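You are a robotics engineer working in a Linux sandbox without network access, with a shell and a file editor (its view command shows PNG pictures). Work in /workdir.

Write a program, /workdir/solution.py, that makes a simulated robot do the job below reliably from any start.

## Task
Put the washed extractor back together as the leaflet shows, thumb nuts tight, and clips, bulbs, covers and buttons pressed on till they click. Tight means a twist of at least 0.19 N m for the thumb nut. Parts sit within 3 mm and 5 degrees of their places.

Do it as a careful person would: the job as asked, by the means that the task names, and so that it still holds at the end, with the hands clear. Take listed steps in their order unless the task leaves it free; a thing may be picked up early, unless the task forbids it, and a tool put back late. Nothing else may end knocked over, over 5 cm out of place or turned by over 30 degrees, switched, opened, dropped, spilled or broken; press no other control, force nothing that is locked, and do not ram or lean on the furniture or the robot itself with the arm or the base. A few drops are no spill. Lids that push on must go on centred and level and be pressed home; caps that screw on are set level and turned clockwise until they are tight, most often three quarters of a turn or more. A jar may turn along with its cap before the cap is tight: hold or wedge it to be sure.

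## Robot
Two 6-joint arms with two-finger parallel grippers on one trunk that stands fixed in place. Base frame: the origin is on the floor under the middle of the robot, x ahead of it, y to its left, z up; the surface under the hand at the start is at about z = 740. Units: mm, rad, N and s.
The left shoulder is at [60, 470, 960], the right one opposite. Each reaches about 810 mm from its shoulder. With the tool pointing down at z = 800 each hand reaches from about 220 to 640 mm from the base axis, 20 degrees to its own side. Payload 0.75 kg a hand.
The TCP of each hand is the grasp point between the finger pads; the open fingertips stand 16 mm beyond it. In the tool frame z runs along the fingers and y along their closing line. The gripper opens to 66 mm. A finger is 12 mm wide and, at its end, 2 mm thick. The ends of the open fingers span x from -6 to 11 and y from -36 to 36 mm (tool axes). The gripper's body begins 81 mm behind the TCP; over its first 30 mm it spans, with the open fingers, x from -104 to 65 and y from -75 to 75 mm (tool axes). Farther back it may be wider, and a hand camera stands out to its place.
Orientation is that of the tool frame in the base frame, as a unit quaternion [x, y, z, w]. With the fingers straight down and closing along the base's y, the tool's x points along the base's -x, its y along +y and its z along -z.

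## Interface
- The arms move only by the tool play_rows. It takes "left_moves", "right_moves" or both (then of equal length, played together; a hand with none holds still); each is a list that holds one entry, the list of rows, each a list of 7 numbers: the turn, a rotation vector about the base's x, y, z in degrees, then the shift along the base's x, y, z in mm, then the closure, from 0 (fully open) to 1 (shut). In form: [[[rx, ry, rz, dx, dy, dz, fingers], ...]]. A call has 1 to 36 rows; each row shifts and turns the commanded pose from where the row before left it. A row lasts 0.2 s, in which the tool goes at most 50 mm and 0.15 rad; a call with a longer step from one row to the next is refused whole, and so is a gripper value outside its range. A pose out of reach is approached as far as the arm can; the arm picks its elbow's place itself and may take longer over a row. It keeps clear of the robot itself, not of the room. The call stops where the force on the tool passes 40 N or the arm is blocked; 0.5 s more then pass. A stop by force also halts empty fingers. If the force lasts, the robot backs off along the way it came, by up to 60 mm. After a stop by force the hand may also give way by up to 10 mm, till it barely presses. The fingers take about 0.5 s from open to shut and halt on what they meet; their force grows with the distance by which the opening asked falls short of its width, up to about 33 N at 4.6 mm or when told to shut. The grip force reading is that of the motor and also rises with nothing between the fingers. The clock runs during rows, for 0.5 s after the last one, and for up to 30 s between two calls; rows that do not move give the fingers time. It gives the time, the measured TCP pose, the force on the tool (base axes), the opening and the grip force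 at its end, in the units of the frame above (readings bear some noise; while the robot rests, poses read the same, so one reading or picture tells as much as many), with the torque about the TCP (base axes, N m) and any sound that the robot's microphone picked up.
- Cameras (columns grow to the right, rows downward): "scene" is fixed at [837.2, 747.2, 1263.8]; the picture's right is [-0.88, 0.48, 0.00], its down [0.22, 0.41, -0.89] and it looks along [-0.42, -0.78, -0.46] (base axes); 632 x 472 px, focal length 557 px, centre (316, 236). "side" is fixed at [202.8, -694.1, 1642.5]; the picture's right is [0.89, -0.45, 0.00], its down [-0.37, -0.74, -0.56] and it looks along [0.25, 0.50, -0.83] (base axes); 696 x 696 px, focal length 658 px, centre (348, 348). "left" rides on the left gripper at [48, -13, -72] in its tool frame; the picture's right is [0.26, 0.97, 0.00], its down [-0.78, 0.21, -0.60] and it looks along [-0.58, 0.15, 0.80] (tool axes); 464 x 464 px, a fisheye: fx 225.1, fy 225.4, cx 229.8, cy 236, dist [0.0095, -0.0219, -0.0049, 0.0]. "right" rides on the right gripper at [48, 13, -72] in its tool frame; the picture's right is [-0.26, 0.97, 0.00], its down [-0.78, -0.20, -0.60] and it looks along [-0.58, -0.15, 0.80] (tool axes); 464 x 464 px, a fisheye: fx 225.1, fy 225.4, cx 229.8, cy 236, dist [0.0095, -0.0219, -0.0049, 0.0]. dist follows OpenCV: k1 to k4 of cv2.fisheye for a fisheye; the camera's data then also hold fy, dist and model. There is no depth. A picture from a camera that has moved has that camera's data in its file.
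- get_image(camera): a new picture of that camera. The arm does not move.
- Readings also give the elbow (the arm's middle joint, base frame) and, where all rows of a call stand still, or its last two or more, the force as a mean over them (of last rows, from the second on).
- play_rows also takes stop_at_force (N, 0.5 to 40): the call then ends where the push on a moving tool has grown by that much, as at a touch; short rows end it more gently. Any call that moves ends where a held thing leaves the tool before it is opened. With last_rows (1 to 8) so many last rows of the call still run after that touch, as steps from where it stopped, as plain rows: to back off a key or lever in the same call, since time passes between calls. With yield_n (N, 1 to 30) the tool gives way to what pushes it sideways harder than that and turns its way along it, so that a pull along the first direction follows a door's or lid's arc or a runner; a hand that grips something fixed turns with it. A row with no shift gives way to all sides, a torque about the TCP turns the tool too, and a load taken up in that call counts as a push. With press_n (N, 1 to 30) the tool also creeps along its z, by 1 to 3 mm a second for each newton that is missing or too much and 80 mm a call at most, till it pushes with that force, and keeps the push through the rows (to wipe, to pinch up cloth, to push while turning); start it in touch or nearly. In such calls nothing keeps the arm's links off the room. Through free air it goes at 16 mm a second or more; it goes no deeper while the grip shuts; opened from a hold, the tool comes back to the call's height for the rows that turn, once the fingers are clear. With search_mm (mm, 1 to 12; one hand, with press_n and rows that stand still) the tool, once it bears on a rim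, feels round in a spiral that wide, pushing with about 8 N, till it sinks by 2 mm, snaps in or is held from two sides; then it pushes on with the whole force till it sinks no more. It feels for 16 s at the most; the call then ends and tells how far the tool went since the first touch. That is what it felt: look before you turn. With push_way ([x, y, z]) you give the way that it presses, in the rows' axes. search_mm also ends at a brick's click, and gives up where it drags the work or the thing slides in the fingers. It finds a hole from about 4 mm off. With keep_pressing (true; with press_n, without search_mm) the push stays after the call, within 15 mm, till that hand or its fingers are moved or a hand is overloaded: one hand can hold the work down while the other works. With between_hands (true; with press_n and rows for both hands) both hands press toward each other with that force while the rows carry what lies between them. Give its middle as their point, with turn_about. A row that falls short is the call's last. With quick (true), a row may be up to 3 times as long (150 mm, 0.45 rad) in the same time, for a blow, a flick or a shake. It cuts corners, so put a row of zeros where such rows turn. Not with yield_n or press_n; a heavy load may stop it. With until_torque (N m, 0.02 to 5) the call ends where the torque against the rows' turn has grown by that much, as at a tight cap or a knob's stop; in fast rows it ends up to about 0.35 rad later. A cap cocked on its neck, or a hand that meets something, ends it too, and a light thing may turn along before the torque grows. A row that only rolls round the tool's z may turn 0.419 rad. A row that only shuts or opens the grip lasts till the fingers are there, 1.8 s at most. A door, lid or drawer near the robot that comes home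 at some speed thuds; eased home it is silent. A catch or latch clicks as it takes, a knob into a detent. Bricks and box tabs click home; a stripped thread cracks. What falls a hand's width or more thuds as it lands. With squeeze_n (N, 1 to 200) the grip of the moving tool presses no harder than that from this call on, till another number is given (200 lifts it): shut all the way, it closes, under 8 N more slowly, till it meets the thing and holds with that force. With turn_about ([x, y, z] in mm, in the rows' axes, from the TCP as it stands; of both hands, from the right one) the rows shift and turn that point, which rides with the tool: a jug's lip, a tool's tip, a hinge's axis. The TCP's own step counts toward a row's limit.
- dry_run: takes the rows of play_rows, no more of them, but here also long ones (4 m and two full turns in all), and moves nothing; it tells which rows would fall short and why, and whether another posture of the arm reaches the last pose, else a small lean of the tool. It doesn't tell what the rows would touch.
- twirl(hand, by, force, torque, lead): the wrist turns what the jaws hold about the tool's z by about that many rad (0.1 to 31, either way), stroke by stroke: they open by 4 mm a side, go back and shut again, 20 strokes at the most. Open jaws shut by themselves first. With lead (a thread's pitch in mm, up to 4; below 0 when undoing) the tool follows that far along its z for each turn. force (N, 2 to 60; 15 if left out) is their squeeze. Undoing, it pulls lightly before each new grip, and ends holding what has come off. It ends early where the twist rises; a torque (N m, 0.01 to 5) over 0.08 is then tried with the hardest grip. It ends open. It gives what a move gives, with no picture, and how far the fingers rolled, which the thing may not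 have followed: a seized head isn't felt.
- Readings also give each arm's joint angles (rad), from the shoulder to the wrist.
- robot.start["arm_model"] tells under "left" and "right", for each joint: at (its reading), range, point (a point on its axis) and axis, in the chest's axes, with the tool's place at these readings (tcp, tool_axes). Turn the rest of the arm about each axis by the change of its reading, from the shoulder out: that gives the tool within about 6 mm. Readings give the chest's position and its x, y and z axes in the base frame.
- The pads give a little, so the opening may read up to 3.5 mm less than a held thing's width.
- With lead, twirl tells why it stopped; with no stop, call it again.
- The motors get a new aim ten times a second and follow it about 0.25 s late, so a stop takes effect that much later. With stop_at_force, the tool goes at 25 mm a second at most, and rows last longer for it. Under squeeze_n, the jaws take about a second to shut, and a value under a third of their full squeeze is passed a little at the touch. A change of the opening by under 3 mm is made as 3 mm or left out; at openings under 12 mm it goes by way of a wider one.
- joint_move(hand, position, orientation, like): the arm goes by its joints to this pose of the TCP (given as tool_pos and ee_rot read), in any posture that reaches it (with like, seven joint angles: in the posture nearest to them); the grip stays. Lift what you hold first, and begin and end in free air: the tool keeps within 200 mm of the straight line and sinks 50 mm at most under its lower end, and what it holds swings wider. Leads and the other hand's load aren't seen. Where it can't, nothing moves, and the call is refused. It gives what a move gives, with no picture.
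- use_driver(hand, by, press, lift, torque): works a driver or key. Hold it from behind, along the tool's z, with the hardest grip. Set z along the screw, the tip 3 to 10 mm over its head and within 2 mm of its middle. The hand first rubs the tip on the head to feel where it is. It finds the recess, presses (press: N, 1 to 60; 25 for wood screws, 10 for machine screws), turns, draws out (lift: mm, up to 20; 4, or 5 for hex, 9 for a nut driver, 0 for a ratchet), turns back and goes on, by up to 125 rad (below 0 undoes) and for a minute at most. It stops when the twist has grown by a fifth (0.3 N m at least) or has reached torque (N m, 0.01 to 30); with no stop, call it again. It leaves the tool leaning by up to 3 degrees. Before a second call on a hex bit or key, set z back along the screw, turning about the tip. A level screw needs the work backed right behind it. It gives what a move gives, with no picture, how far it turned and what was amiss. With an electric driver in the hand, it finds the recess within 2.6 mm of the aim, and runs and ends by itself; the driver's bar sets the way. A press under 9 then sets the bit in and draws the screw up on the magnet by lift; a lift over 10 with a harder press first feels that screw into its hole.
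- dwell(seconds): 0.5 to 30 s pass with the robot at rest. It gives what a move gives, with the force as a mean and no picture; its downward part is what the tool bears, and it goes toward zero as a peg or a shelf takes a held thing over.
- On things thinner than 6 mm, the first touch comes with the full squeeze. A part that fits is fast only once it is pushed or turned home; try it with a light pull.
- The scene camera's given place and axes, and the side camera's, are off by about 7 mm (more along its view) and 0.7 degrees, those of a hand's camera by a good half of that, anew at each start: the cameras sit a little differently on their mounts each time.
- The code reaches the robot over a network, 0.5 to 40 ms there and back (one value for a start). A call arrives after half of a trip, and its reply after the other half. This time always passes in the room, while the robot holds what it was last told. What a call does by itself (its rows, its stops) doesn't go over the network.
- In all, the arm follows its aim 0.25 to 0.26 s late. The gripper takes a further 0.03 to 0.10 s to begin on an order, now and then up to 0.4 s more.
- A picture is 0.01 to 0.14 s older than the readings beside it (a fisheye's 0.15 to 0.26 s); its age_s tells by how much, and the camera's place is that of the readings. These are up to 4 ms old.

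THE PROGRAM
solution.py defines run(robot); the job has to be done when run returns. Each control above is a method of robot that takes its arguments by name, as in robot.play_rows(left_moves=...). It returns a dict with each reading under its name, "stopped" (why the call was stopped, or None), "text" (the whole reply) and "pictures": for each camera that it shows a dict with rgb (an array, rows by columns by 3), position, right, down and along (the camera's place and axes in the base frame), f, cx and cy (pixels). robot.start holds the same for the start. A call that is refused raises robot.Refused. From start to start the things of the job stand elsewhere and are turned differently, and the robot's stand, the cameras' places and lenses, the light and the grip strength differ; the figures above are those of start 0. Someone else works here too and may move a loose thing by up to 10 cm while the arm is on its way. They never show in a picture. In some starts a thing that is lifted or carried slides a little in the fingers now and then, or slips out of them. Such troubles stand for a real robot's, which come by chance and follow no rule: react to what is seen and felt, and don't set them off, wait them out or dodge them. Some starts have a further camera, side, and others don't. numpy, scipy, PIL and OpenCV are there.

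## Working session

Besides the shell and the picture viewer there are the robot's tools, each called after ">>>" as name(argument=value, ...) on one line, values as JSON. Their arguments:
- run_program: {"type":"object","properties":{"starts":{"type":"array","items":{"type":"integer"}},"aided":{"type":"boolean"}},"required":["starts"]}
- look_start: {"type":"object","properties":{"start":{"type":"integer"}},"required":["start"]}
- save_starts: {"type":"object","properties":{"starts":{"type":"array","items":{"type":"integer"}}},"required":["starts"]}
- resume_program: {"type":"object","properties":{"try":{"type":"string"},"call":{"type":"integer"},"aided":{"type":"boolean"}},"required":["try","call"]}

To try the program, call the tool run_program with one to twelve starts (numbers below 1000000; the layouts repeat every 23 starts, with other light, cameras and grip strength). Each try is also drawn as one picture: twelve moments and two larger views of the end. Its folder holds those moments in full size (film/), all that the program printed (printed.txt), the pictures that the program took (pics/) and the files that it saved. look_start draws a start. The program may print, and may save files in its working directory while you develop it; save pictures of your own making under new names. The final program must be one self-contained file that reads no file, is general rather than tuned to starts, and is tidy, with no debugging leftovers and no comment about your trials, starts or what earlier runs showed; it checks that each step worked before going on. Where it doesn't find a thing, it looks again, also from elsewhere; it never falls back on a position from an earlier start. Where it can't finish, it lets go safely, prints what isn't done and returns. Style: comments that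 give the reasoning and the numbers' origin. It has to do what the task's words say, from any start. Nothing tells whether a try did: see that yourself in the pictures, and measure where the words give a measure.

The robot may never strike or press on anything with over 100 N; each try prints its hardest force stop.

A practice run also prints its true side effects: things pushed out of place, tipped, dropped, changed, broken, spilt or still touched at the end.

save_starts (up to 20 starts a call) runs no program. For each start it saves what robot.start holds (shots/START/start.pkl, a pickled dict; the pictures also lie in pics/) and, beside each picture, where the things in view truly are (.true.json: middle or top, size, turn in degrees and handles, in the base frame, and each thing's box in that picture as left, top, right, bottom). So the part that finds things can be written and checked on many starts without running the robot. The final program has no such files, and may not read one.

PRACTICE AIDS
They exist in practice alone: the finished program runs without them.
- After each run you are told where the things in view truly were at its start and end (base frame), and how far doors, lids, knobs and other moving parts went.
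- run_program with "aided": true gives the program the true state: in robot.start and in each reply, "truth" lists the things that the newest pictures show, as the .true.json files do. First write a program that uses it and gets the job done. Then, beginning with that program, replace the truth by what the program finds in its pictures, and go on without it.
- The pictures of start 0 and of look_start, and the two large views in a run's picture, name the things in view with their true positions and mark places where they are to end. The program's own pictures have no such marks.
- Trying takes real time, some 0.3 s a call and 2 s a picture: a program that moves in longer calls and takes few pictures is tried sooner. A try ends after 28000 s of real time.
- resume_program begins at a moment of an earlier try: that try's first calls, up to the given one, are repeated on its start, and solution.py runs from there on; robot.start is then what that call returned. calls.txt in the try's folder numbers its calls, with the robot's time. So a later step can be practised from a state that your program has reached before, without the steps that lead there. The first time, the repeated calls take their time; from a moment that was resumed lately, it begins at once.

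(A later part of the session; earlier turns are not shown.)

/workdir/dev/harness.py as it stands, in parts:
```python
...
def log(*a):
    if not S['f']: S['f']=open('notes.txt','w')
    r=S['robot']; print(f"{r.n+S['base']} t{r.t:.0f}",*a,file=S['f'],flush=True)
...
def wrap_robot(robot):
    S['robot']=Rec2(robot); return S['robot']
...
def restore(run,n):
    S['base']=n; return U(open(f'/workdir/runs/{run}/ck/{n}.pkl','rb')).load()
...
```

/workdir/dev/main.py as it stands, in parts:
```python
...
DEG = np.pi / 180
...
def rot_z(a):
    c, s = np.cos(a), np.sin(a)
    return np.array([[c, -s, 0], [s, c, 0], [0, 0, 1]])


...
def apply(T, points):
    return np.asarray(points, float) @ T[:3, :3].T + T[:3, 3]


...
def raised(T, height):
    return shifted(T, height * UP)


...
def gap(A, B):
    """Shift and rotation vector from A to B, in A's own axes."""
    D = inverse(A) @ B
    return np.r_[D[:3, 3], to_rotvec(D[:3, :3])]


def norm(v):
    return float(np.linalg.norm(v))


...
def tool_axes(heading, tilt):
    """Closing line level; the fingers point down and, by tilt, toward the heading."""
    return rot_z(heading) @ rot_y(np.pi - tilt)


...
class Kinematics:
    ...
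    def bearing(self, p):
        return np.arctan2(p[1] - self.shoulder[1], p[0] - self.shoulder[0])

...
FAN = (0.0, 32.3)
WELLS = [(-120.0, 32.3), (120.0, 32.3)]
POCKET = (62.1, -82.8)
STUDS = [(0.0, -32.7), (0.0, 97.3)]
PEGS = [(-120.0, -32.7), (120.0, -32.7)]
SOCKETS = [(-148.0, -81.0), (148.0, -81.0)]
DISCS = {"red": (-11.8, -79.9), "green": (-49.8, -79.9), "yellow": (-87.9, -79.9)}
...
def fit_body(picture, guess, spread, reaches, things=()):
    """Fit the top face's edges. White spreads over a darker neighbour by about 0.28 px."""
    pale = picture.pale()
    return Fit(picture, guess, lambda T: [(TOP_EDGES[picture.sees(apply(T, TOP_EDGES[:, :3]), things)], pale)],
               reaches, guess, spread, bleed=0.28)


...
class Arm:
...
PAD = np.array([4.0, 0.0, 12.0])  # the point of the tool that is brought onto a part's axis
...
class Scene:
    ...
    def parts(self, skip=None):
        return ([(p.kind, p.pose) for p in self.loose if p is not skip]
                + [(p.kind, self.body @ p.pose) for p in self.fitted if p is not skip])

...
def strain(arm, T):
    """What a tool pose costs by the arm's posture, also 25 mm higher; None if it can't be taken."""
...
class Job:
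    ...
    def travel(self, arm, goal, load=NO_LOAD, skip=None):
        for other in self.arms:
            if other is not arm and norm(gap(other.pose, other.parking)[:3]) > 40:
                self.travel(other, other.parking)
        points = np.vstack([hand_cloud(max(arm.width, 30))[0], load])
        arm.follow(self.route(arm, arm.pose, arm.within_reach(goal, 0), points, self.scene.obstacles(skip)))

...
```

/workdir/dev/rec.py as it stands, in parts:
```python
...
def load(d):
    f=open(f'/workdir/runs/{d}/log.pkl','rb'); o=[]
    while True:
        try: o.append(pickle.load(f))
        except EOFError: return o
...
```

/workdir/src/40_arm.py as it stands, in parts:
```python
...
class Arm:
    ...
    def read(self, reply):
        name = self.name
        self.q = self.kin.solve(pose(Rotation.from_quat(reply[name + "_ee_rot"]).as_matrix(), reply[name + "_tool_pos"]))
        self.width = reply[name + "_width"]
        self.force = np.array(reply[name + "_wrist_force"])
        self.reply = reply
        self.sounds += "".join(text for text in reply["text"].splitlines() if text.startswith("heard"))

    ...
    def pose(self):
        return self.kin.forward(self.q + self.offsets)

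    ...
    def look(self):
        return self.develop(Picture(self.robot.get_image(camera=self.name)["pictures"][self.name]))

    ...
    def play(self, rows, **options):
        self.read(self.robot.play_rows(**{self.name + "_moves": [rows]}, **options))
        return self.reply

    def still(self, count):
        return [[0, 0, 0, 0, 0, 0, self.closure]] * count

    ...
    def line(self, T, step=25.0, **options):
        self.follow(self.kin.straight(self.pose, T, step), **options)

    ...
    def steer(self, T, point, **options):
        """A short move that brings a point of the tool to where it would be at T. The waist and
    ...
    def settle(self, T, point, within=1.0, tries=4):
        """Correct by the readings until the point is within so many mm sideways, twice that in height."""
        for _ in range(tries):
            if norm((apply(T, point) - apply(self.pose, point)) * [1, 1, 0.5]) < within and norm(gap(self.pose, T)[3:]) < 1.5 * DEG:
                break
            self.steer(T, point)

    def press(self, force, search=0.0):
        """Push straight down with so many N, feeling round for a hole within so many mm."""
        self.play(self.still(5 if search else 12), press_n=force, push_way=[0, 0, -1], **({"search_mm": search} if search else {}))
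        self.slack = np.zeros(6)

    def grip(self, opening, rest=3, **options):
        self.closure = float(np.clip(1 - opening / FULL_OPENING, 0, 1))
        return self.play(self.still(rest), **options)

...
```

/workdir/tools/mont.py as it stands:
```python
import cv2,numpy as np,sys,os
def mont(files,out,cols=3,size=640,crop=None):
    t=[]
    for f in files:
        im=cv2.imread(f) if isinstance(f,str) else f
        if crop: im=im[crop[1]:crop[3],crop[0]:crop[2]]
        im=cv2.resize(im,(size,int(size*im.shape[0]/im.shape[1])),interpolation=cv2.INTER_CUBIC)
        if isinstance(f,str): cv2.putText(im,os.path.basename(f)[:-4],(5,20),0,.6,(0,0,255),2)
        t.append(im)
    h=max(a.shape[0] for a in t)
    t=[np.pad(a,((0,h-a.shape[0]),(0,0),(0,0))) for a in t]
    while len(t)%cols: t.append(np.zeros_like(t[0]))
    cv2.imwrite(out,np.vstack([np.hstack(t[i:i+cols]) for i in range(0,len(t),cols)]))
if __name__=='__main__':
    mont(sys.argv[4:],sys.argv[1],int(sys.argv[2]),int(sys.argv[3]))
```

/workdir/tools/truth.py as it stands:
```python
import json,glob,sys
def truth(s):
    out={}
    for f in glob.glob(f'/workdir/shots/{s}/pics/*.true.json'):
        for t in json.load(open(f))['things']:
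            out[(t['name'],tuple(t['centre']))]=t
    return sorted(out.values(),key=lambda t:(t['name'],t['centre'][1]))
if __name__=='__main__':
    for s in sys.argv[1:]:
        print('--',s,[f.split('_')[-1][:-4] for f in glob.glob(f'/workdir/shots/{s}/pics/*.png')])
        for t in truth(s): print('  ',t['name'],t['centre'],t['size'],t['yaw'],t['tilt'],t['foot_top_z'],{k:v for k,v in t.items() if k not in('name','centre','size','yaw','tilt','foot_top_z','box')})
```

>>> resume_program(try="010_start0", call=247, aided=true)

```text
start 0: the program ran to its end; ended at 496 s after 125 calls; force stops 0; side effects: none; picture: runs/011_start0/film.png
truly, at the start (base frame, mm): countertop extractor middle [480.0, -145.0, 773.0], turned -91.0 degrees; fan impeller middle [352.0, 250.0, 758.0], turned -90.0 degrees; fan guard middle [387.0, -522.0, 754.0], turned -90.0 degrees; charcoal filter middle [570.0, 250.0, 755.0], turned -90.0 degrees; grease filter middle [570.0, 135.0, 755.0], turned -90.0 degrees; charcoal filter middle [570.0, -410.0, 755.0], turned -90.0 degrees; grease filter middle [570.0, -525.0, 755.0], turned -90.0 degrees; grease cup middle [462.0, 260.0, 760.0], turned -90.0 degrees; thumb nut middle [470.0, 160.0, 751.0], turned -90.0 degrees; thumb nut middle [470.0, -435.0, 751.0], turned -90.0 degrees; thumb nut middle [390.0, -427.0, 751.0], turned -140.0 degrees; filter clip middle [378.0, 376.0, 749.0], turned 174.0 degrees; plug-in bulb middle [516.0, 370.0, 748.0], turned 169.0 degrees; lamp cover middle [349.0, 96.0, 761.0], turned 105.0 degrees; filter clip middle [268.0, -407.0, 749.0], turned 112.0 degrees; plug-in bulb middle [286.0, -337.0, 748.0], turned -28.0 degrees
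truly, at the end (base frame, mm): countertop extractor middle [479.0, -145.0, 773.0], turned -91.0 degrees; fan impeller middle [512.0, -146.0, 770.0], turned -135.0 degrees; fan guard middle [387.0, -522.0, 754.0], turned -90.0 degrees; charcoal filter middle [570.0, 250.0, 755.0], turned -90.0 degrees; grease filter middle [570.0, 135.0, 755.0], turned -90.0 degrees; charcoal filter middle [570.0, -410.0, 755.0], turned -90.0 degrees; grease filter middle [570.0, -525.0, 755.0], turned -90.0 degrees; grease cup middle [462.0, 260.0, 760.0], turned -90.0 degrees; thumb nut middle [470.0, 160.0, 751.0], turned -90.0 degrees; thumb nut middle [511.0, -146.0, 781.0], turned -101.0 degrees; thumb nut middle [390.0, -427.0, 751.0], turned -140.0 degrees; filter clip middle [378.0, 376.0, 749.0], turned 174.0 degrees; plug-in bulb middle [516.0, 370.0, 748.0], turned 169.0 degrees; lamp cover middle [349.0, 96.0, 761.0], turned 105.0 degrees; filter clip middle [268.0, -407.0, 749.0], turned 112.0 degrees; plug-in bulb middle [286.0, -337.0, 748.0], turned -28.0 degrees
```

```bash
cd /workdir; cut -c1-200 runs/011_start0/notes.txt | sed 's/  */ /g'; cat runs/011_start0/printed.txt | tail -5
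```

```text
1 t0 start [ -0. -1.9 -17.7] [(781.0, -68.0)] [35.8 56.9 49.2 -1.4 78.4 62.6]
6 t414 squeeze 8 [ 0. -1.4 -21.6] [ -0.7 -0.4 -18.5] 0.13
8 t415 0 [ -0.6 -0.3 -18.5] turn 3.9 tq [0.01, 0.03, 0.15] F [ 2.4 1.2 -0.2] w 23.8 8.2 [(781.0, -72.0)]
10 t416 1 [ -0.8 -0.1 -17.3] turn 7.6 tq [0.0, -0.1, 0.2] F [-6. -6.6 0.6] w 24.1 9.2 [(781.0, -74.0)]
12 t416 2 [ -0.5 -0.1 -16. ] turn 11.5 tq [-0.02, -0.08, 0.18] F [-5. -5.5 -3.8] w 24.1 9.9 [(781.0, -76.0)]
14 t418 3 [ -0.8 0.1 -13.6] turn 16.0 tq [-0.07, 0.05, 0.12] F [-1. -0.7 -1.4] w 24.5 6.5 [(781.0, -76.0)]
16 t418 4 [ -1.4 0.1 -13.6] turn 19.8 tq [-0.02, 0.02, 0.18] F [-4.4 -4.2 -2.9] w 24.7 6.6 [(781.0, -76.0)]
18 t419 5 [ -1.2 0.4 -12.4] turn 24.1 tq [0.07, -0.07, 0.1] F [-8.1 -7.2 -3.8] w 24.7 6.6 [(781.0, -76.0)]
20 t420 6 [ -1.5 0.5 -10.3] turn 27.6 tq [-0.01, -0.12, 0.13] F [-9.9 -8.9 -3. ] w 24.7 6.1 [(781.0, -76.0)]
22 t420 7 [-1.7 0.7 -9.9] turn 32.2 tq [0.0, 0.06, 0.07] F [-6.7 -6.9 -1.5] w 24.3 5.5 [(781.0, -76.0)]
24 t422 8 [-1.7 0.9 -8.9] turn 36.2 tq [-0.01, -0.1, 0.17] F [-7.9 -7.6 -2.4] w 23.9 6.0 [(781.0, -76.0)]
26 t422 9 [-1.9 1.2 -8.5] turn 39.7 tq [-0.07, -0.13, 0.17] F [-9.1 -7.8 -1.4] w 24.1 5.7 [(781.0, -77.0)]
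28 t423 10 [-2.3 1.7 -8.3] turn 43.9 tq [-0.14, 0.02, 0.15] F [ 0.4 -1.7 0.9] w 24.1 6.6 [(781.0, -77.0)]
33 t430 squeeze 15 [ 0.6 0.5 -17.8] [ -0.4 -0.1 -15.7] -0.03
35 t431 0 [ -0.6 -0.1 -15.5] turn 4.1 tq [0.11, -0.08, 0.13] F [-5. -4.3 -1.1] w 23.8 16.5 [(781.0, -77.0)]
37 t432 1 [ -0.4 0. -14.9] turn 7.7 tq [0.14, -0.05, 0.21] F [-10.6 -7.5 -1.9] w 23.8 15.3 [(781.0, -78.0)]
39 t433 2 [ -0.4 0. -14.8] turn 11.6 tq [0.1, -0.12, 0.22] F [-10.1 -7.7 -1.7] w 23.6 15.8 [(781.0, -81.0)]
41 t434 3 [ -0.4 0.1 -14.7] turn 15.6 tq [0.07, -0.05, 0.22] F [-11. -9. -1.8] w 23.8 15.6 [(781.0, -84.0)]
43 t434 4 [ -0.2 0. -14.5] turn 19.6 tq [-0.02, 0.21, 0.24] F [ 0.6 -0.5 0. ] w 23.8 15.6 [(781.0, -87.0)]
45 t435 5 [ -0.3 0. -14.4] turn 23.5 tq [-0.07, 0.02, 0.35] F [-5.3 -5.2 0.1] w 23.8 16.4 [(781.0, -90.0)]
47 t436 6 [ -0.3 -0. -13.1] turn 27.7 tq [0.01, -0.12, 0.18] F [-11.2 -10.4 -7. ] w 23.9 16.3 [(781.0, -90.0)]
49 t436 7 [ -0.6 0.3 -12.4] turn 32.1 tq [0.08, -0.01, 0.16] F [-10.5 -8.5 -6.6] w 24.1 17.4 [(781.0, -90.0)]
54 t443 squeeze 200 [ -0.5 0.3 -18.4] [ -0.3 -0.1 -18.6] -0.01
56 t444 0 [ -0.2 -0.1 -18.3] turn 3.3 tq [0.14, -0.14, 0.39] F [-7.3 -6.7 0.4] w 23.8 33.4 [(781.0, -92.0)]
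58 t444 1 [ -0.1 -0. -18.1] turn 7.3 tq [0.1, -0.06, 0.33] F [-6.9 -5.4 -0.4] w 23.8 32.7 [(781.0, -92.0)]
60 t445 2 [ 0.3 -0.1 -18.1] turn 11.6 tq [0.15, -0.07, 0.2] F [-9.3 -6.8 -0.9] w 23.8 33.4 [(781.0, -92.0)]
62 t446 3 [ 0.5 -0.3 -17.8] turn 15.6 tq [0.06, -0.23, 0.19] F [-7.8 -6. -0.1] w 23.6 33.1 [(781.0, -92.0)]
64 t446 4 [ 0.7 -0.4 -17.5] turn 19.8 tq [0.03, -0.25, 0.21] F [-7.7 -8. -0.6] w 23.4 33.0 [(781.0, -92.0)]
66 t447 5 [ 1.4 -0.6 -17.2] turn 23.5 tq [-0.04, -0.29, 0.35] F [-9.1 -7.9 -0.5] w 23.2 33.5 [(781.0, -93.0)]
68 t448 6 [ 1.7 -0.8 -17.1] turn 27.3 tq [-0.03, -0.26, 0.47] F [-8.6 -8.5 -0.5] w 23.2 33.4 [(781.0, -95.0)]
70 t448 7 [ 2.2 -1.1 -17.4] turn 31.0 tq [-0.1, -0.22, 0.5] F [ 0.7 -1.7 -0.1] w 23.2 32.5 [(781.0, -97.0)]
72 t449 8 [ 2.7 -1.4 -17.3] turn 35.2 tq [-0.05, -0.27, 0.42] F [-1.3 -3. -0.8] w 23.2 33.4 [(781.0, -99.0)]
74 t450 9 [ 3.3 -2. -17.3] turn 39.3 tq [-0.07, -0.21, 0.47] F [-3. -4.3 0. ] w 23.6 33.2 [(781.0, -99.0)]
79 t457 squeeze 200 [ 0.7 -0.7 -18.6] [ 0.7 -0.1 -18.1] 0.14
81 t458 0 [ 0.5 -0.1 -18. ] turn 2.8 tq [0.02, 0.0, 0.41] F [-4.5 -3.5 0.1] w 23.4 33.0 [(781.0, -99.0)]
83 t458 1 [ 0.6 -0.2 -17.7] turn 7.0 tq [0.02, -0.16, 0.43] F [-9.1 -7.6 -0.9] w 23.6 33.4 [(781.0, -99.0)]
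85 t459 2 [ 0.7 -0.2 -17.5] turn 10.8 tq [0.02, -0.12, 0.38] F [-5.9 -5.9 -0.3] w 23.8 33.1 [(781.0, -100.0)]
87 t460 3 [ 0.7 -0.2 -17.3] turn 15.1 tq [0.0, -0.15, 0.34] F [-6.6 -6.4 0.5] w 23.8 32.9 [(781.0, -100.0)]
89 t460 4 [ 0.7 -0.4 -16.9] turn 19.4 tq [-0.07, -0.01, 0.29] F [-3.2 -3. -0.3] w 23.8 33.2 [(781.0, -100.0)]
91 t461 5 [ 0.6 -0.4 -16.8] turn 23.2 tq [-0.04, -0.06, 0.18] F [-2.9 -3.7 -0.6] w 23.6 32.9 [(781.0, -100.0)]
93 t462 6 [ 0.7 -0.6 -16.5] turn 27.6 tq [-0.09, 0.05, 0.19] F [ 0.7 -0.5 -0.1] w 23.4 33.2 [(781.0, -100.0)]
95 t463 7 [ 0.1 -0.3 -16.6] turn 31.2 tq [-0.02, -0.25, 0.33] F [-8.5 -7. -1.5] w 23.2 33.3 [(781.0, -100.0)]
101 t470 > stopped in row 3 (right hand): the torque grew by the amount asked
102 t470 until 0.1 [ 0.9 -0.3 -19.3] turn 1.4 tq [-0.04, -0.17, -0.23] F [-5.9 -4.5 0.6] w 23.2 32.8 [(781.0, -100.0)]
108 t477 > stopped in row 3 (right hand): the torque grew by the amount asked
109 t477 until 0.15 [ -0.3 -0.1 -17. ] turn 2.3 tq [0.0, -0.13, -0.21] F [-6.2 -4.3 0.3] w 23.4 33.1 [(781.0, -100.0)]
114 t483 > stopped in row 3 (right hand): the torque grew by the amount asked
115 t483 until 0.2 [ -0.1 -0.3 -18.3] turn 3.7 tq [0.02, -0.15, -0.16] F [-5.7 -3.9 -0.2] w 23.4 32.7 [(781.0, -100.0)]
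122 t493 until 0.3 [ 2.3 -1.6 -18.9] turn 35.4 tq [0.0, -0.15, 0.51] F [-10.5 -9. 0.3] w 23.2 32.8 [(781.0, -101.0)]
125 t496 [(781.0, -101.0)]
```

```bash
cd /workdir; grep -n -B1 -A1 "checkpoint" runs/009_start3/notes.txt | grep -e bulb -e "offered" | cut -c1-150 | tail -22; ls runs/009_start3/o | sed -n '60,90p' | tr '\n' ' '; python3 - <<'E'
import sys; sys.path.insert(0,'dev')
from rec import load
L=load('009_start3')
for i in range(385,440):
    n,kw,r,t=L[i]
    if n=='get_image':
        print(i,[(t['centre'],{k:v for k,v in t.items() if k not in('name','centre','box')}) for t in r.get('truth',[]) if 'bulb' in t['name'] and t['centre'][2]>790])
E
```

```text
197-374 t803 MOVE bulb left 25 -65 123 
203-388 t822 l offered  at=[0.7 0.1 12.0 0.6 -0.1 0.0] w=15.00 Fz=2.60
204:388 t822 == checkpoint offered
211-404 t844 l after bulb at=[-0.2 -1.2 -3.5] sup=0.70
212:404 t844 == checkpoint bulb
213-404 t844 MOVE bulb right -25 65 125 
219-421 t874 r offered  at=[0.2 0.5 11.7 -0.0 -0.5 0.0] w=15.00 Fz=-0.60
220:421 t874 == checkpoint offered
227-437 t896 r after bulb at=[0.8 -1.3 -1.0] sup=0.68
228:437 t896 == checkpoint bulb
235-449 t910 r offered  at=[-0.3 0.2 10.4 0.4 -0.8 -0.0] w=41.00 Fz=2.80
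236:449 t910 == checkpoint offered
249-476 t943 l offered  at=[-2.1 -0.4 8.9 -0.5 -1.2 0.0] w=41.60 Fz=0.00
250:476 t943 == checkpoint offered
263-502 t976 l offered  at=[-1.6 -2.6 3.9 -0.9 0.3 0.3] w=32.60 Fz=-2.70
264:502 t976 == checkpoint offered
276-527 t1007 l offered  at=[-0.5 0.1 16.6 -0.2 -0.1 -0.0] w=18.90 Fz=-0.40
277:527 t1007 == checkpoint offered
291-552 t1041 l offered  at=[-0.6 1.1 14.4 -0.2 0.2 -0.0] w=18.20 Fz=3.00
292:552 t1041 == checkpoint offered
306-575 t1067 l offered  at=[0.6 -0.1 13.7 -0.7 0.6 -0.0] w=18.90 Fz=0.60
307:575 t1067 == checkpoint offered
0331_find.jpg 0333_find.jpg 0339_sight.jpg 0341_sight.jpg 0350_after.jpg 0353_find.jpg 0355_find.jpg 0362_sight.jpg 0365_sight.jpg 0374_after.jpg 0376_find.jpg 0378_find.jpg 0384_sight.jpg 0387_sight.jpg 0396_after.jpg 0404_after.jpg 0407_find.jpg 0409_find.jpg 0415_sight.jpg 0417_sight.jpg 0429_after.jpg 0437_after.jpg 0439_find.jpg 0441_find.jpg 0446_sight.jpg 0448_sight.jpg 0456_after.jpg 0459_find.jpg 0461_find.jpg 0469_sight.jpg 0471_sight.jpg 387 [([384.0, 69.0, 831.0], {'size': [16.0, 16.0, 29.0], 'yaw': 47.0, 'tilt': 1, 'foot_top_z': [816.0, 846.0]})]
396 [([381.0, 68.0, 808.0], {'size': [16.0, 16.0, 29.0], 'yaw': 41.0, 'tilt': 0, 'foot_top_z': [793.0, 822.0]})]
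404 [([381.0, 68.0, 808.0], {'size': [16.0, 16.0, 29.0], 'yaw': 37.0, 'tilt': 0, 'foot_top_z': [793.0, 822.0]})]
407 [([381.0, 68.0, 808.0], {'size': [16.0, 16.0, 29.0], 'yaw': 37.0, 'tilt': 0, 'foot_top_z': [793.0, 822.0]})]
409 [([381.0, 68.0, 808.0], {'size': [16.0, 16.0, 29.0], 'yaw': 37.0, 'tilt': 0, 'foot_top_z': [793.0, 822.0]})]
415 [([381.0, 68.0, 808.0], {'size': [16.0, 16.0, 29.0], 'yaw': 37.0, 'tilt': 0, 'foot_top_z': [793.0, 822.0]}), ([384.0, -229.0, 838.0], {'size': [16.0, 16.0, 29.0], 'yaw': -44.0, 'tilt': 1, 'foot_top_z': [823.0, 853.0]})]
417 [([381.0, 68.0, 808.0], {'size': [16.0, 16.0, 29.0], 'yaw': 37.0, 'tilt': 0, 'foot_top_z': [793.0, 822.0]}), ([384.0, -229.0, 827.0], {'size': [16.0, 16.0, 29.0], 'yaw': -44.0, 'tilt': 1, 'foot_top_z': [812.0, 841.0]})]
429 [([381.0, 68.0, 808.0], {'size': [16.0, 16.0, 29.0], 'yaw': 37.0, 'tilt': 0, 'foot_top_z': [793.0, 822.0]}), ([382.0, -228.0, 808.0], {'size': [16.0, 16.0, 29.0], 'yaw': -44.0, 'tilt': 0, 'foot_top_z': [793.0, 822.0]})]
437 [([381.0, 68.0, 808.0], {'size': [16.0, 16.0, 29.0], 'yaw': 37.0, 'tilt': 0, 'foot_top_z': [793.0, 822.0]}), ([382.0, -228.0, 808.0], {'size': [16.0, 16.0, 29.0], 'yaw': -44.0, 'tilt': 0, 'foot_top_z': [793.0, 822.0]})]
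439 [([381.0, 68.0, 808.0], {'size': [16.0, 16.0, 29.0], 'yaw': 37.0, 'tilt': 0, 'foot_top_z': [793.0, 822.0]}), ([382.0, -228.0, 808.0], {'size': [16.0, 16.0, 29.0], 'yaw': -44.0, 'tilt': 0, 'foot_top_z': [793.0, 822.0]})]
```

```bash
cd /workdir; python3 - <<'E'
import cv2,numpy as np
ims=[cv2.imread(f'runs/009_start3/o/{n}.jpg')[250:750,230:730] for n in ('0387_sight','0396_after','0429_after')]
cv2.imwrite('v/m1.png',np.hstack(ims))
E
```

```text
(no output)
```

View /workdir/v/m1.png

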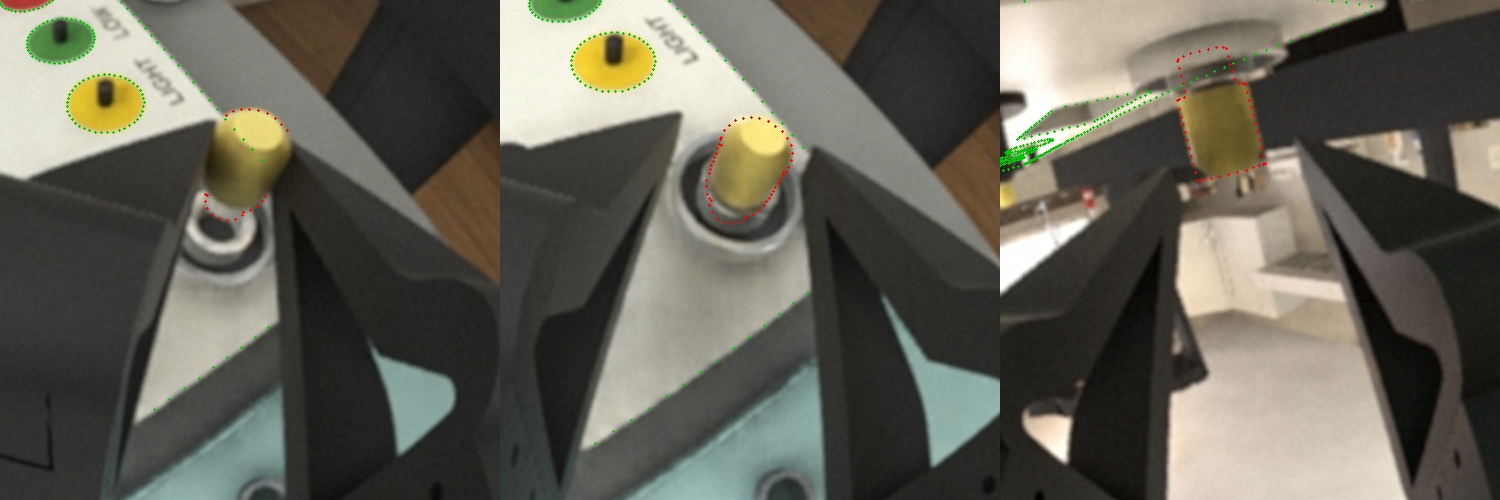

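```bash
cd /workdir; cat > solution.py <<'E'
import sys; sys.path.insert(0,'/workdir/dev')
from harness import *
def tr(robot,arm,axis):
    robot.get_image(camera=arm.name)
    c=[t for t in robot.truth if 'bulb' in t['name'] and norm(np.array(t['centre'][:2])-axis[:2])<25]
    return [(t['centre'],t.get('yaw'),t['tilt'],t['foot_top_z']) for t in c]
def run(robot):
    robot=wrap_robot(robot); job=restore('009_start3',437); sc=job.scene
    for a in job.arms: a.read(robot.start)
    for arm,part,mode in ((job.arms[1],sc.fitted[-1],'pull first'),(job.arms[0],sc.fitted[-2],'press')):
        axis=apply(sc.body,part.pose[:3,3]); R=tool_axes(arm.kin.bearing(axis),0)
        def tool(b): return pose(R,apply(b,part.pose[:3,3]+[0,0,18])-R@PAD)
        arm.closure=.5; job.travel(arm,raised(tool(sc.body),35))
        pic=arm.look(); b=fit_body(pic,sc.body,[3]*3+[.4*DEG]*3,(7,4,3,2,2),[(q.solids,P) for q,P in sc.parts()]).pose
        T=tool(b); arm.steer(raised(T,15),PAD); arm.steer(T,PAD); arm.settle(T,PAD,.7,4)
        arm.grip(0,5,squeeze_n=200); log(mode,gap(T,arm.pose),arm.width,tr(robot,arm,axis))
        if mode=='pull first':
            for k in range(4):
                arm.play([[0,0,0,0,0,1.5,1]]+arm.still(2)); log('pull',gap(T,arm.pose)[:3],arm.force,tr(robot,arm,axis))
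            arm.slack[:]=0; arm.steer(T,PAD)
        for F in (10,15,20,25,30):
            arm.press(F); log('press',F,gap(T,arm.pose)[:3],arm.force,arm.width,tr(robot,arm,axis))
        arm.play(arm.still(5),press_n=1,push_way=[0,0,-1])
        for k in range(6):
            arm.play([[0,0,0,0,0,1.5,1]]+arm.still(2)); log('pull',gap(T,arm.pose)[:3],arm.force,tr(robot,arm,axis))
        arm.slack[:]=0; arm.steer(T,PAD); arm.grip(32); arm.line(raised(arm.pose,40))
E
```

```text
(no output)
```

>>> resume_program(try="009_start3", call=437, aided=true)

```text
start 3: the program ran to its end; ended at 982 s after 82 calls; force stops 0; side effects: none; picture: runs/012_start3/film.png
truly, at the start (base frame, mm): countertop extractor middle [465.0, -79.0, 773.0], turned -90.0 degrees; fan impeller middle [352.0, 300.0, 758.0], turned -90.0 degrees; fan guard middle [387.0, -457.0, 754.0], turned -90.0 degrees; charcoal filter middle [570.0, 300.0, 755.0], turned -90.0 degrees; grease filter middle [570.0, 185.0, 755.0], turned -90.0 degrees; charcoal filter middle [569.0, -344.0, 755.0], turned -90.0 degrees; grease filter middle [570.0, -459.0, 755.0], turned -90.0 degrees; grease cup middle [462.0, 310.0, 760.0], turned -90.0 degrees; thumb nut middle [470.0, 210.0, 751.0], turned -90.0 degrees; thumb nut middle [470.0, -369.0, 751.0], turned -90.0 degrees; thumb nut middle [314.0, -375.0, 751.0], turned -90.0 degrees; filter clip middle [470.0, 152.0, 753.0], turned -90.0 degrees; plug-in bulb middle [680.0, 366.0, 748.0], turned 22.0 degrees; lamp cover middle [474.0, 404.0, 757.0], turned 99.0 degrees; filter clip middle [294.0, -182.0, 749.0], turned 146.0 degrees; plug-in bulb middle [263.0, -395.0, 748.0], turned 96.0 degrees
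truly, at the end (base frame, mm): countertop extractor middle [462.0, -81.0, 773.0], turned -90.0 degrees; fan impeller middle [494.0, -81.0, 770.0], turned -171.0 degrees; fan guard middle [494.0, -80.0, 805.0], turned 90.0 degrees; charcoal filter middle [495.0, 40.0, 771.0], turned -90.0 degrees; grease filter middle [495.0, 39.0, 796.0], turned -90.0 degrees; charcoal filter middle [495.0, -201.0, 771.0], turned -90.0 degrees; grease filter middle [494.0, -200.0, 796.0], turned -90.0 degrees; grease cup middle [462.0, 310.0, 760.0], turned -90.0 degrees; thumb nut middle [429.0, -81.0, 809.0], turned 75.0 degrees; thumb nut middle [494.0, -81.0, 787.0], turned -144.0 degrees; thumb nut middle [559.0, -81.0, 809.0], turned 113.0 degrees; filter clip middle [429.0, 39.0, 802.0], turned -90.0 degrees; plug-in bulb middle [379.0, 67.0, 808.0], turned 39.0 degrees; lamp cover middle [474.0, 404.0, 757.0], turned 99.0 degrees; filter clip middle [429.0, -201.0, 802.0], turned 132.0 degrees; plug-in bulb middle [379.0, -229.0, 807.0], turned -41.0 degrees
```

```bash
cd /workdir; cut -c1-200 runs/012_start3/notes.txt | sed 's/  */ /g'; cat runs/012_start3/printed.txt | tail -5
```

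```text
447 t908 pull first [ 0.8 1. 0.1 -0. -0. -0. ] 14.7 [([382.0, -228.0, 808.0], -42.0, 1, [793.0, 822.0])]
449 t909 pull [ 0.9 0.9 -0.1] [-0.7 -0.2 -1.6] [([382.0, -229.0, 808.0], -42.0, 1, [793.0, 823.0])]
451 t910 pull [ 0.9 0.9 -0.4] [ 1.4 1.6 -2.3] [([382.0, -229.0, 808.0], -42.0, 1, [794.0, 823.0])]
453 t911 pull [ 0.8 1.1 -0.7] [ 3.1 3.4 -2.1] [([382.0, -229.0, 809.0], -42.0, 1, [794.0, 823.0])]
455 t912 pull [ 0.7 1. -1.5] [ 5.8 4.5 -3.3] [([382.0, -229.0, 809.0], -42.0, 1, [795.0, 824.0])]
458 t916 press 10 [-0.1 1. 0.3] [-0.8 0.7 12.1] 14.7 [([382.0, -228.0, 808.0], -42.0, 0, [793.0, 822.0])]
460 t919 press 15 [-0.3 1.2 0.4] [-1.3 -1.9 17.8] 14.7 [([382.0, -228.0, 808.0], -42.0, 0, [793.0, 822.0])]
462 t922 press 20 [-0.4 1.2 0.5] [-4.7 -2.7 22.3] 14.7 [([383.0, -228.0, 808.0], -42.0, 0, [793.0, 822.0])]
463 t925 > heard: snap
464 t925 press 25 [-1.5 1.5 3. ] [-6.8 -5.7 28.6] 14.7 [([382.0, -228.0, 807.0], -42.0, 3, [792.0, 821.0])]
466 t928 press 30 [-1.6 1.5 3. ] [-8.3 -6. 30.6] 14.7 [([382.0, -228.0, 807.0], -42.0, 3, [792.0, 821.0])]
469 t931 pull [-0.3 1.5 2.8] [ 2.5 2.8 -1.2] [([382.0, -228.0, 807.0], -42.0, 1, [792.0, 821.0])]
471 t932 pull [-0.1 1.6 2.8] [ 3.8 2.9 -2.9] [([382.0, -228.0, 807.0], -42.0, 0, [792.0, 821.0])]
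473 t933 pull [1.5 2.4 2.6] [ 2.7 2.1 -5.3] [([380.0, -228.0, 807.0], -42.0, 0, [792.0, 821.0])]
475 t934 pull [2.9 3.9 2.8] [ 1. 4.1 -8.1] [([378.0, -228.0, 807.0], -41.0, 0, [792.0, 821.0])]
477 t935 pull [3.1 4.1 2.8] [ 2.1 4.7 -7.9] [([378.0, -228.0, 807.0], -41.0, 0, [792.0, 821.0])]
479 t936 pull [4. 4.5 3.1] [ 2.8 5. -9. ] [([377.0, -228.0, 807.0], -41.0, 0, [792.0, 821.0])]
493 t955 press [ 0.3 -0.6 -0.1 0. 0. -0. ] 14.7 [([380.0, 67.0, 808.0], 37.0, 1, [793.0, 823.0])]
495 t958 press 10 [-0.8 -0.7 -0.1] [-2.1 2.4 11.1] 14.7 [([381.0, 66.0, 808.0], 37.0, 1, [793.0, 822.0])]
497 t961 press 15 [-0.9 -0.9 0.1] [-3.3 4.6 16.3] 14.4 [([381.0, 66.0, 808.0], 37.0, 1, [793.0, 822.0])]
499 t964 press 20 [-1.1 -1. 0.6] [-5. 6.1 21. ] 14.4 [([381.0, 66.0, 807.0], 37.0, 2, [793.0, 822.0])]
500 t967 > heard: snap
501 t967 press 25 [-2.8 -0.8 3.4] [-7.5 9.4 28.2] 14.4 [([381.0, 66.0, 807.0], 37.0, 4, [791.0, 822.0])]
503 t970 press 30 [-2.8 -0.7 3.4] [-6.2 7.9 32.3] 14.4 [([381.0, 66.0, 807.0], 37.0, 4, [791.0, 822.0])]
506 t973 pull [-1.4 -1.2 3.1] [-0.7 0.6 0.3] [([380.0, 66.0, 807.0], 37.0, 2, [792.0, 821.0])]
508 t974 pull [-1.2 -1.3 3.1] [-2. 1.2 -2.4] [([380.0, 67.0, 807.0], 37.0, 1, [792.0, 821.0])]
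510 t975 pull [-1. -1.2 3.1] [-0.4 0. -2.7] [([380.0, 67.0, 807.0], 37.0, 1, [792.0, 821.0])]
512 t976 pull [-1. -1.2 3.2] [ 0.3 -0.9 -5. ] [([380.0, 67.0, 807.0], 37.0, 0, [792.0, 821.0])]
514 t978 pull [-0.9 -1.2 3.2] [-0.8 0.8 -5.8] [([380.0, 67.0, 807.0], 37.0, 0, [792.0, 821.0])]
516 t979 pull [-0.9 -1.2 3.2] [-0.1 -0.9 -7. ] [([380.0, 67.0, 807.0], 38.0, 0, [792.0, 821.0])]
517 t980 > heard: pop
```

```bash
cd /workdir
sed -n '78,108p' runs/009_start0/notes.txt | cut -c1-190 | sed 's/  */ /g'; python3 - <<'E'
import sys; sys.path.insert(0,'dev')
from rec import load
L=load('009_start0')
for i in range(165,225):
    n,kw,r,t=L[i]
    if n=='get_image':
        print(i,[(t['centre'],t['tilt']) for t in r.get('truth',[]) if 'nut' in t['name'] and t['centre'][2]>795],[(t['centre'],t['yaw']) for t in r.get('truth',[]) if 'extractor' in t['name']])
L=load('009_start3')
for i in range(553,559):
    n,kw,r,t=L[i]
    print(i,n,{k:v for k,v in kw.items() if 'moves' not in k},r['time_s'],r['left_tool_pos'],r['left_wrist_force'],r['left_width'])
E
```

```text
169 t378 MOVE thumb nut right -10 -10 61 
171 t382 r find thumb nut merit=0.80 moved=[-0.2 -1.3 -0.1 -0.0 -0.0 0.0]
173 t383 r find thumb nut merit=0.87 moved=[0.4 0.2 0.4 -0.0 -0.1 0.0]
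175 t386 r grip off=[-0.4 -0.5 0.4 -0.2 -0.4 -0.3] width=23.80 force=32.70
178 t393 r sight thumb nut held=0.77 slid=[0.3 -0.3 -1.5 0.3 -1.3 0.1] body=0.93 n=301 off=[-1.9 3.4 0.4 0.1 -0.1 0.0]
181 t395 r sight thumb nut held=0.79 slid=[0.0 0.1 -0.6 0.1 -1.2 0.0] body=0.92 n=296 off=[-1.9 2.9 1.1 0.3 0.1 -0.0]
186 t400 r offered at=[-0.6 -0.8 16.7 -0.3 -0.0 -0.0] w=23.80 Fz=-2.40
186 t400 == checkpoint offered
187 t401 r lower at=[0.6 -0.4 13.2]
188 t402 r lower at=[0.6 -0.0 13.0]
189 t419 > the right: [0.1, -0.7, -5.5]
189 t419 r searched at=[-0.8 1.4 7.8 -1.4 1.7 0.0] w=23.20 Fz=9.80
190 t422 r pressed at=[-0.8 1.4 7.9 -1.5 1.7 -0.0] w=23.20 Fz=8.10
190 t422 == checkpoint nut on
194 t425 r after thumb nut at=[0.4 -1.1 10.4] sup=0.88
194 t425 == checkpoint thumb nut
194 t425 MOVE thumb nut left 48 48 143 
197 t436 l find thumb nut merit=0.66 moved=[1.5 0.3 -0.4 0.0 0.0 -0.0]
199 t437 l find thumb nut merit=0.45 moved=[-0.3 -0.4 0.1 -0.0 -0.0 -0.0]
202 t441 l grip off=[-1.1 0.3 1.0 0.4 0.1 -0.7] width=23.80 force=33.00
205 t445 l sight thumb nut held=0.70 slid=[-3.2 0.4 3.7 -0.2 2.2 0.4] body=0.92 n=260 off=[-0.2 0.7 0.6 -0.1 0.1 0.2]
209 t448 l sight thumb nut held=0.72 slid=[-0.3 0.4 0.7 0.1 -0.6 -0.1] body=0.85 n=270 off=[-2.4 1.3 -0.3 -0.2 0.4 0.3]
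214 t453 l offered at=[-1.1 -0.3 13.9 -0.8 0.7 0.0] w=23.80 Fz=-3.60
214 t453 == checkpoint offered
215 t454 l lower at=[0.2 2.3 13.5]
216 t471 > the left: [2.0, -1.6, -0.4]
216 t471 l searched at=[5.1 2.8 13.2 0.1 -2.0 0.0] w=23.80 Fz=13.00
217 t474 l pressed at=[5.1 2.8 13.4 0.1 -1.8 -0.0] w=23.80 Fz=7.00
217 t474 == checkpoint nut on
221 t477 l after thumb nut at=[-0.4 0.8 7.5] sup=0.16
221 t477 == checkpoint thumb nut
169 [] [([480.0, -145.0, 773.0], -91.0)]
171 [] [([480.0, -145.0, 773.0], -91.0)]
173 [] [([480.0, -145.0, 773.0], -91.0)]
178 [([577.0, -149.0, 833.0], 3)] [([480.0, -145.0, 773.0], -91.0)]
181 [([579.0, -145.0, 825.0], 1)] [([480.0, -145.0, 773.0], -91.0)]
194 [([577.0, -147.0, 809.0], 0)] [([480.0, -145.0, 773.0], -91.0)]
197 [([577.0, -147.0, 809.0], 0)] [([480.0, -145.0, 773.0], -91.0)]
199 [([577.0, -147.0, 809.0], 0)] [([480.0, -145.0, 773.0], -91.0)]
205 [([443.0, -144.0, 836.0], 2), ([577.0, -147.0, 809.0], 0)] [([480.0, -145.0, 773.0], -91.0)]
209 [([446.0, -139.0, 826.0], 0), ([577.0, -147.0, 809.0], 0)] [([480.0, -145.0, 773.0], -91.0)]
221 [([436.0, -120.0, 805.0], 90), ([577.0, -147.0, 809.0], 0)] [([480.0, -145.0, 773.0], -91.0)]
224 [([436.0, -120.0, 805.0], 90), ([577.0, -147.0, 809.0], 0)] [([480.0, -145.0, 773.0], -91.0)]
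553 play_rows {} 1041.9 [385.7, -27.9, 821.8] [1.5, -2.5, 4.0] 18.2
554 play_rows {} 1042.9 [386.4, -28.3, 817.4] [1.7, -0.9, 2.2] 18.2
555 play_rows {'press_n': 25, 'push_way': [0, 0, -1]} 1045.8 [388.5, -29.5, 811.5] [-9.4, 14.7, 24.3] 18.6
556 play_rows {'press_n': 1, 'push_way': [0, 0, -1]} 1046.5 [388.5, -29.5, 811.3] [-6.7, 12.3, 17.8] 18.2
557 play_rows {} 1047.3 [386.0, -31.2, 810.3] [0.2, -0.1, 0.1] 33.0
558 play_rows {} 1048.4 [386.6, -30.2, 833.0] [1.2, -0.8, -4.0] 34.6
```

```bash
cd /workdir; cat > /tmp/t1.py <<'E'
import sys; sys.path.insert(0,'/workdir/dev')
from harness import *
import json
st=pickle.load(open('/workdir/shots/0/start.pkl','rb'))
class R: start=st
arms=[Arm(R,n) for n in('left','right')]
for n in range(23):
    tr={}
    for f in glob.glob(f'/workdir/shots/{n}/pics/*.true.json'):
        j=json.load(open(f)); 
        for t in (j if isinstance(j,list) else j['things']): tr[t['name']]=t
    b=tr['countertop extractor']; B=pose(rot_z(b['yaw']*DEG),[*b['centre'][:2],792.3])
    row=[]
    for name,p,z in (('hub',FAN,-8),('s0',STUDS[0],12),('s1',STUDS[1],12),('w0',WELLS[0],-10),('w1',WELLS[1],-10),('p0',PEGS[0],12),('p1',PEGS[1],12),('k0',SOCKETS[0],20),('k1',SOCKETS[1],20),('cup',POCKET,8),('red',DISCS['red'],12),('yel',DISCS['yellow'],12)):
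        P=apply(B,(*p,z)); best=99
        for a in arms:
            for t in range(0,70,2):
                Rm=tool_axes(a.kin.bearing(P),t*DEG); T=pose(Rm,P-Rm@PAD)
                if strain(a,T) is not None: best=min(best,t); break
        row.append(best)
    print(n,np.round(b['centre'][:2]),b['yaw'],row)
E
python3 /tmp/t1.py
```

```text
0 [ 480. -145.] -91.0 [0, 0, 8, 16, 0, 4, 0, 0, 0, 0, 0, 0]
1 [459.  13.] -92.0 [14, 2, 26, 0, 0, 0, 0, 0, 0, 0, 0, 0]
2 [518. -52.] -91.0 [18, 4, 32, 16, 0, 2, 0, 0, 0, 0, 0, 0]
3 [465. -79.] -90.0 [2, 0, 16, 8, 0, 0, 0, 0, 0, 0, 0, 0]
4 [462.  10.] -90.0 [14, 2, 28, 0, 0, 0, 0, 0, 0, 0, 0, 0]
5 [462. -90.] -90.0 [0, 0, 12, 10, 0, 0, 0, 0, 0, 0, 0, 0]
6 [462.  10.] -90.0 [14, 2, 28, 0, 0, 0, 0, 0, 0, 0, 0, 0]
7 [ 505. -196.] -90.0 [0, 0, 8, 10, 0, 0, 0, 0, 0, 0, 0, 0]
8 [455. -64.] 6.0 [2, 0, 0, 0, 30, 0, 18, 0, 18, 0, 0, 0]
9 [ 533. -148.] -89.0 [6, 0, 20, 26, 0, 12, 0, 8, 0, 0, 0, 0]
10 [519. -36.] -90.0 [22, 8, 36, 12, 0, 0, 0, 0, 0, 0, 2, 0]
11 [472.  66.] -87.0 [6, 0, 18, 0, 10, 0, 0, 0, 0, 0, 0, 0]
12 [516.   6.] -93.0 [28, 12, 46, 6, 4, 0, 0, 0, 0, 0, 2, 0]
13 [512.  60.] -90.0 [14, 2, 30, 0, 16, 0, 2, 0, 0, 4, 0, 0]
14 [470. -97.] -89.0 [0, 0, 14, 12, 0, 0, 0, 0, 0, 0, 0, 0]
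15 [462. -40.] -90.0 [8, 0, 22, 0, 0, 0, 0, 0, 0, 0, 0, 0]
16 [512.  10.] -90.0 [26, 12, 42, 4, 6, 0, 0, 0, 0, 0, 0, 0]
17 [ 535. -148.] -87.0 [6, 0, 22, 26, 0, 10, 0, 6, 0, 0, 0, 0]
18 [471. -96.] -93.0 [0, 0, 12, 16, 0, 2, 0, 0, 0, 0, 0, 0]
19 [ 469. -150.] -92.0 [0, 0, 4, 12, 0, 0, 0, 0, 0, 0, 0, 0]
20 [544. -50.] -91.0 [24, 10, 42, 22, 4, 6, 0, 0, 0, 0, 4, 2]
21 [ 476. -101.] -92.0 [0, 0, 14, 16, 0, 4, 0, 0, 0, 0, 0, 0]
22 [ 545. -142.] -88.0 [8, 0, 24, 30, 0, 14, 0, 10, 0, 0, 0, 0]
```

```bash
cd /workdir; cat dev/plan.py dev/det.py dev/sv.py; ls runs/007_start0 | head -20
```

```text
import sys; sys.path.insert(0,'/workdir/dev')
from calib import *
from truth import truth
import itertools
K={k.name:k for k in COUNTS}
def scene_of(n):
    run=f'007_start{n}'; L=open(f'/workdir/runs/{run}/log.pkl','rb'); st=pickle.load(L)[2]
    arms=[Arm(Fake(st),h) for h in('left','right')]
    body,leaf,g,parts=pickle.load(open(f'/workdir/runs/{run}/scene.pkl','rb'))
    sc=Scene(body,leaf,g); sc.loose=[Sighting(K[n],T,1) for n,T in parts]
    return arms,sc
def d(m):
    f=lambda T:f"{np.arcsin(-T[2,0])/DEG:.0f}"
    return f"{m.arm.name[0]}{f(m.pick)}"+(f"/{f(m.place)}" if f(m.pick)!=f(m.place) else '')+f":{m.cost:.0f}"
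if __name__=='__main__':
  for n in sys.argv[1:]:
    arms,sc=scene_of(n); t=time.time(); out=[]
    for step in STEPS:
        seats=list(step)
        while seats:
            kind=seats[0].kind; parts=[p for p in sc.loose if p.kind is kind]
            if not parts: out.append(kind.name[:5]+' NONE'); break
            P={(p,s):Planner(sc,arms,p,sc.body@s.pose) for p in parts for s in seats}; M={k:v.direct() for k,v in P.items()}
            c=lambda k:M[k].cost if M[k] else 250+.1*norm(k[0].pose[:3,3]-P[k].goal[:3,3])
            pairs=min((list(zip(ps,seats)) for ps in itertools.permutations(parts,min(len(seats),len(parts)))),key=lambda ps:sum(map(c,ps)))
            p,s=min(pairs,key=c); m=M[p,s]; txt=kind.name[:5]+' '
            if not m:
                t1=time.time(); m=P[p,s].relayed()
                if m: 
                    txt+=d(m)+f'>{m.goal[:2,3].round().astype(int).tolist()}({time.time()-t1:.0f}s)'; p.pose=m.goal; m=Planner(sc,arms,p,sc.body@s.pose).direct()
            out.append(txt+(d(m) if m else f'FAIL{p.pose[:2,3].round()} {[len(P[p,s].picks[a].by_key) for a in arms]}{[len(P[p,s].places[a].by_key) for a in arms]}'))
            sc.loose.remove(p); sc.fitted.append(Sighting(kind,s.pose,1)); seats.remove(s)
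    print(n,sc.body[:2,3].round(),f'{time.time()-t:.0f}s',' | '.join(out),flush=True)
import sys; sys.path.insert(0,'/workdir/dev')
from sv import *
cv2.setNumThreads(1)
N={'impeller':'fan impeller','guard':'fan guard','clip':'filter clip','bulb':'plug-in bulb'}
for run in sys.argv[1:]:
    arms,pics,body,T=survey_data(run); t=time.time()
    leaf=find_leaflet(pics,body); things=[(BODY,body),(LEAFLET,leaf)]; t1=time.time(); g=Ground(pics,things); t2=time.time()
    S=[s for p in pics for s in look_at_all(p,COUNTS,things)]; F=pool(S,COUNTS)
    miss=[(t['name'],t['centre'][:2]) for t in T if 'extr' not in t['name'] and not any(t['name'].startswith(N.get(s.kind.name,s.kind.name)) and norm(s.middle[:2]-t['centre'][:2])<14 for s in F)]
    print(run,len(F),'miss',miss,'low',[(s.kind.name,round(float(s.merit),2)) for s in F if s.merit<.55],[h.round().tolist() for h,_ in g.trays],f'{t1-t:.1f} {t2-t1:.1f} {time.time()-t2:.1f}s')
    pickle.dump((body,leaf,g,[(s.kind.name,s.pose) for s in F]),open(f'/workdir/runs/{run}/scene.pkl','wb'))
    G=level_grid((180,-760),(860,760),745,2.); best=np.full(G.shape[:2],1e9); im=np.zeros(G.shape,np.uint8)
    for p in pics:
        uv=p.pixels(G); d=G-p.pose[:3,3]; c=np.linalg.norm(d,axis=2)**2/-d[...,2]; c[p.sample(p.free,uv)==0]=1e9; m=c<best; best[m]=c[m]; im[m]=p.sample(p.raw,uv)[m]
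    im=im[...,::-1].copy()
    def dots(P,col):
        for u in ((P[:,:2]-[180,-760])/2).round().astype(int): cv2.circle(im,tuple(u),0,col,-1)
    for s in F: dots(apply(s.pose,s.kind.rims[:,:3]),(0,0,255))
    dots(apply(leaf,line((0,-200,0),(0,200,0),2)[:,:3]),(255,0,255))
    for h,P in g.trays: dots(apply(P,rectangle(0,0,0,*h)[:,:3]),(0,255,255))
    cv2.imwrite(f'/workdir/runs/{run}/map.png',im[::-1])
import sys; sys.path.insert(0,'/workdir/dev')
from calib import *
from mont import mont
from truth import truth
def survey_data(run):
    st,arms,pics=replay(run); body,c=pickle.load(open(f'/workdir/runs/{run}/cal.pkl','rb'))
    for h,a in arms.items(): a.offsets,a.mount=c[h]
    pics=[p.arm.develop(p) for p in pics[:32]]
    for a in arms.values(): a.cast=colour_cast([p for p in pics if p.arm is a][4:9],body)
    pics=[p.arm.develop(p) for p in pics]
    T={}
    for n,kw,r,t in load(run):
        for t in r.get('truth') or []: T[(t['name'],tuple(t['centre']))]=t
    for t in truth(int(run.split('start')[1])%23): T[(t['name'],tuple(t['centre']))]=t
    return arms,pics,body,list(T.values())
cal.pkl
calls.txt
film
film.png
log.pkl
map.png
pics
printed.txt
scene.pkl
solution.py
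```

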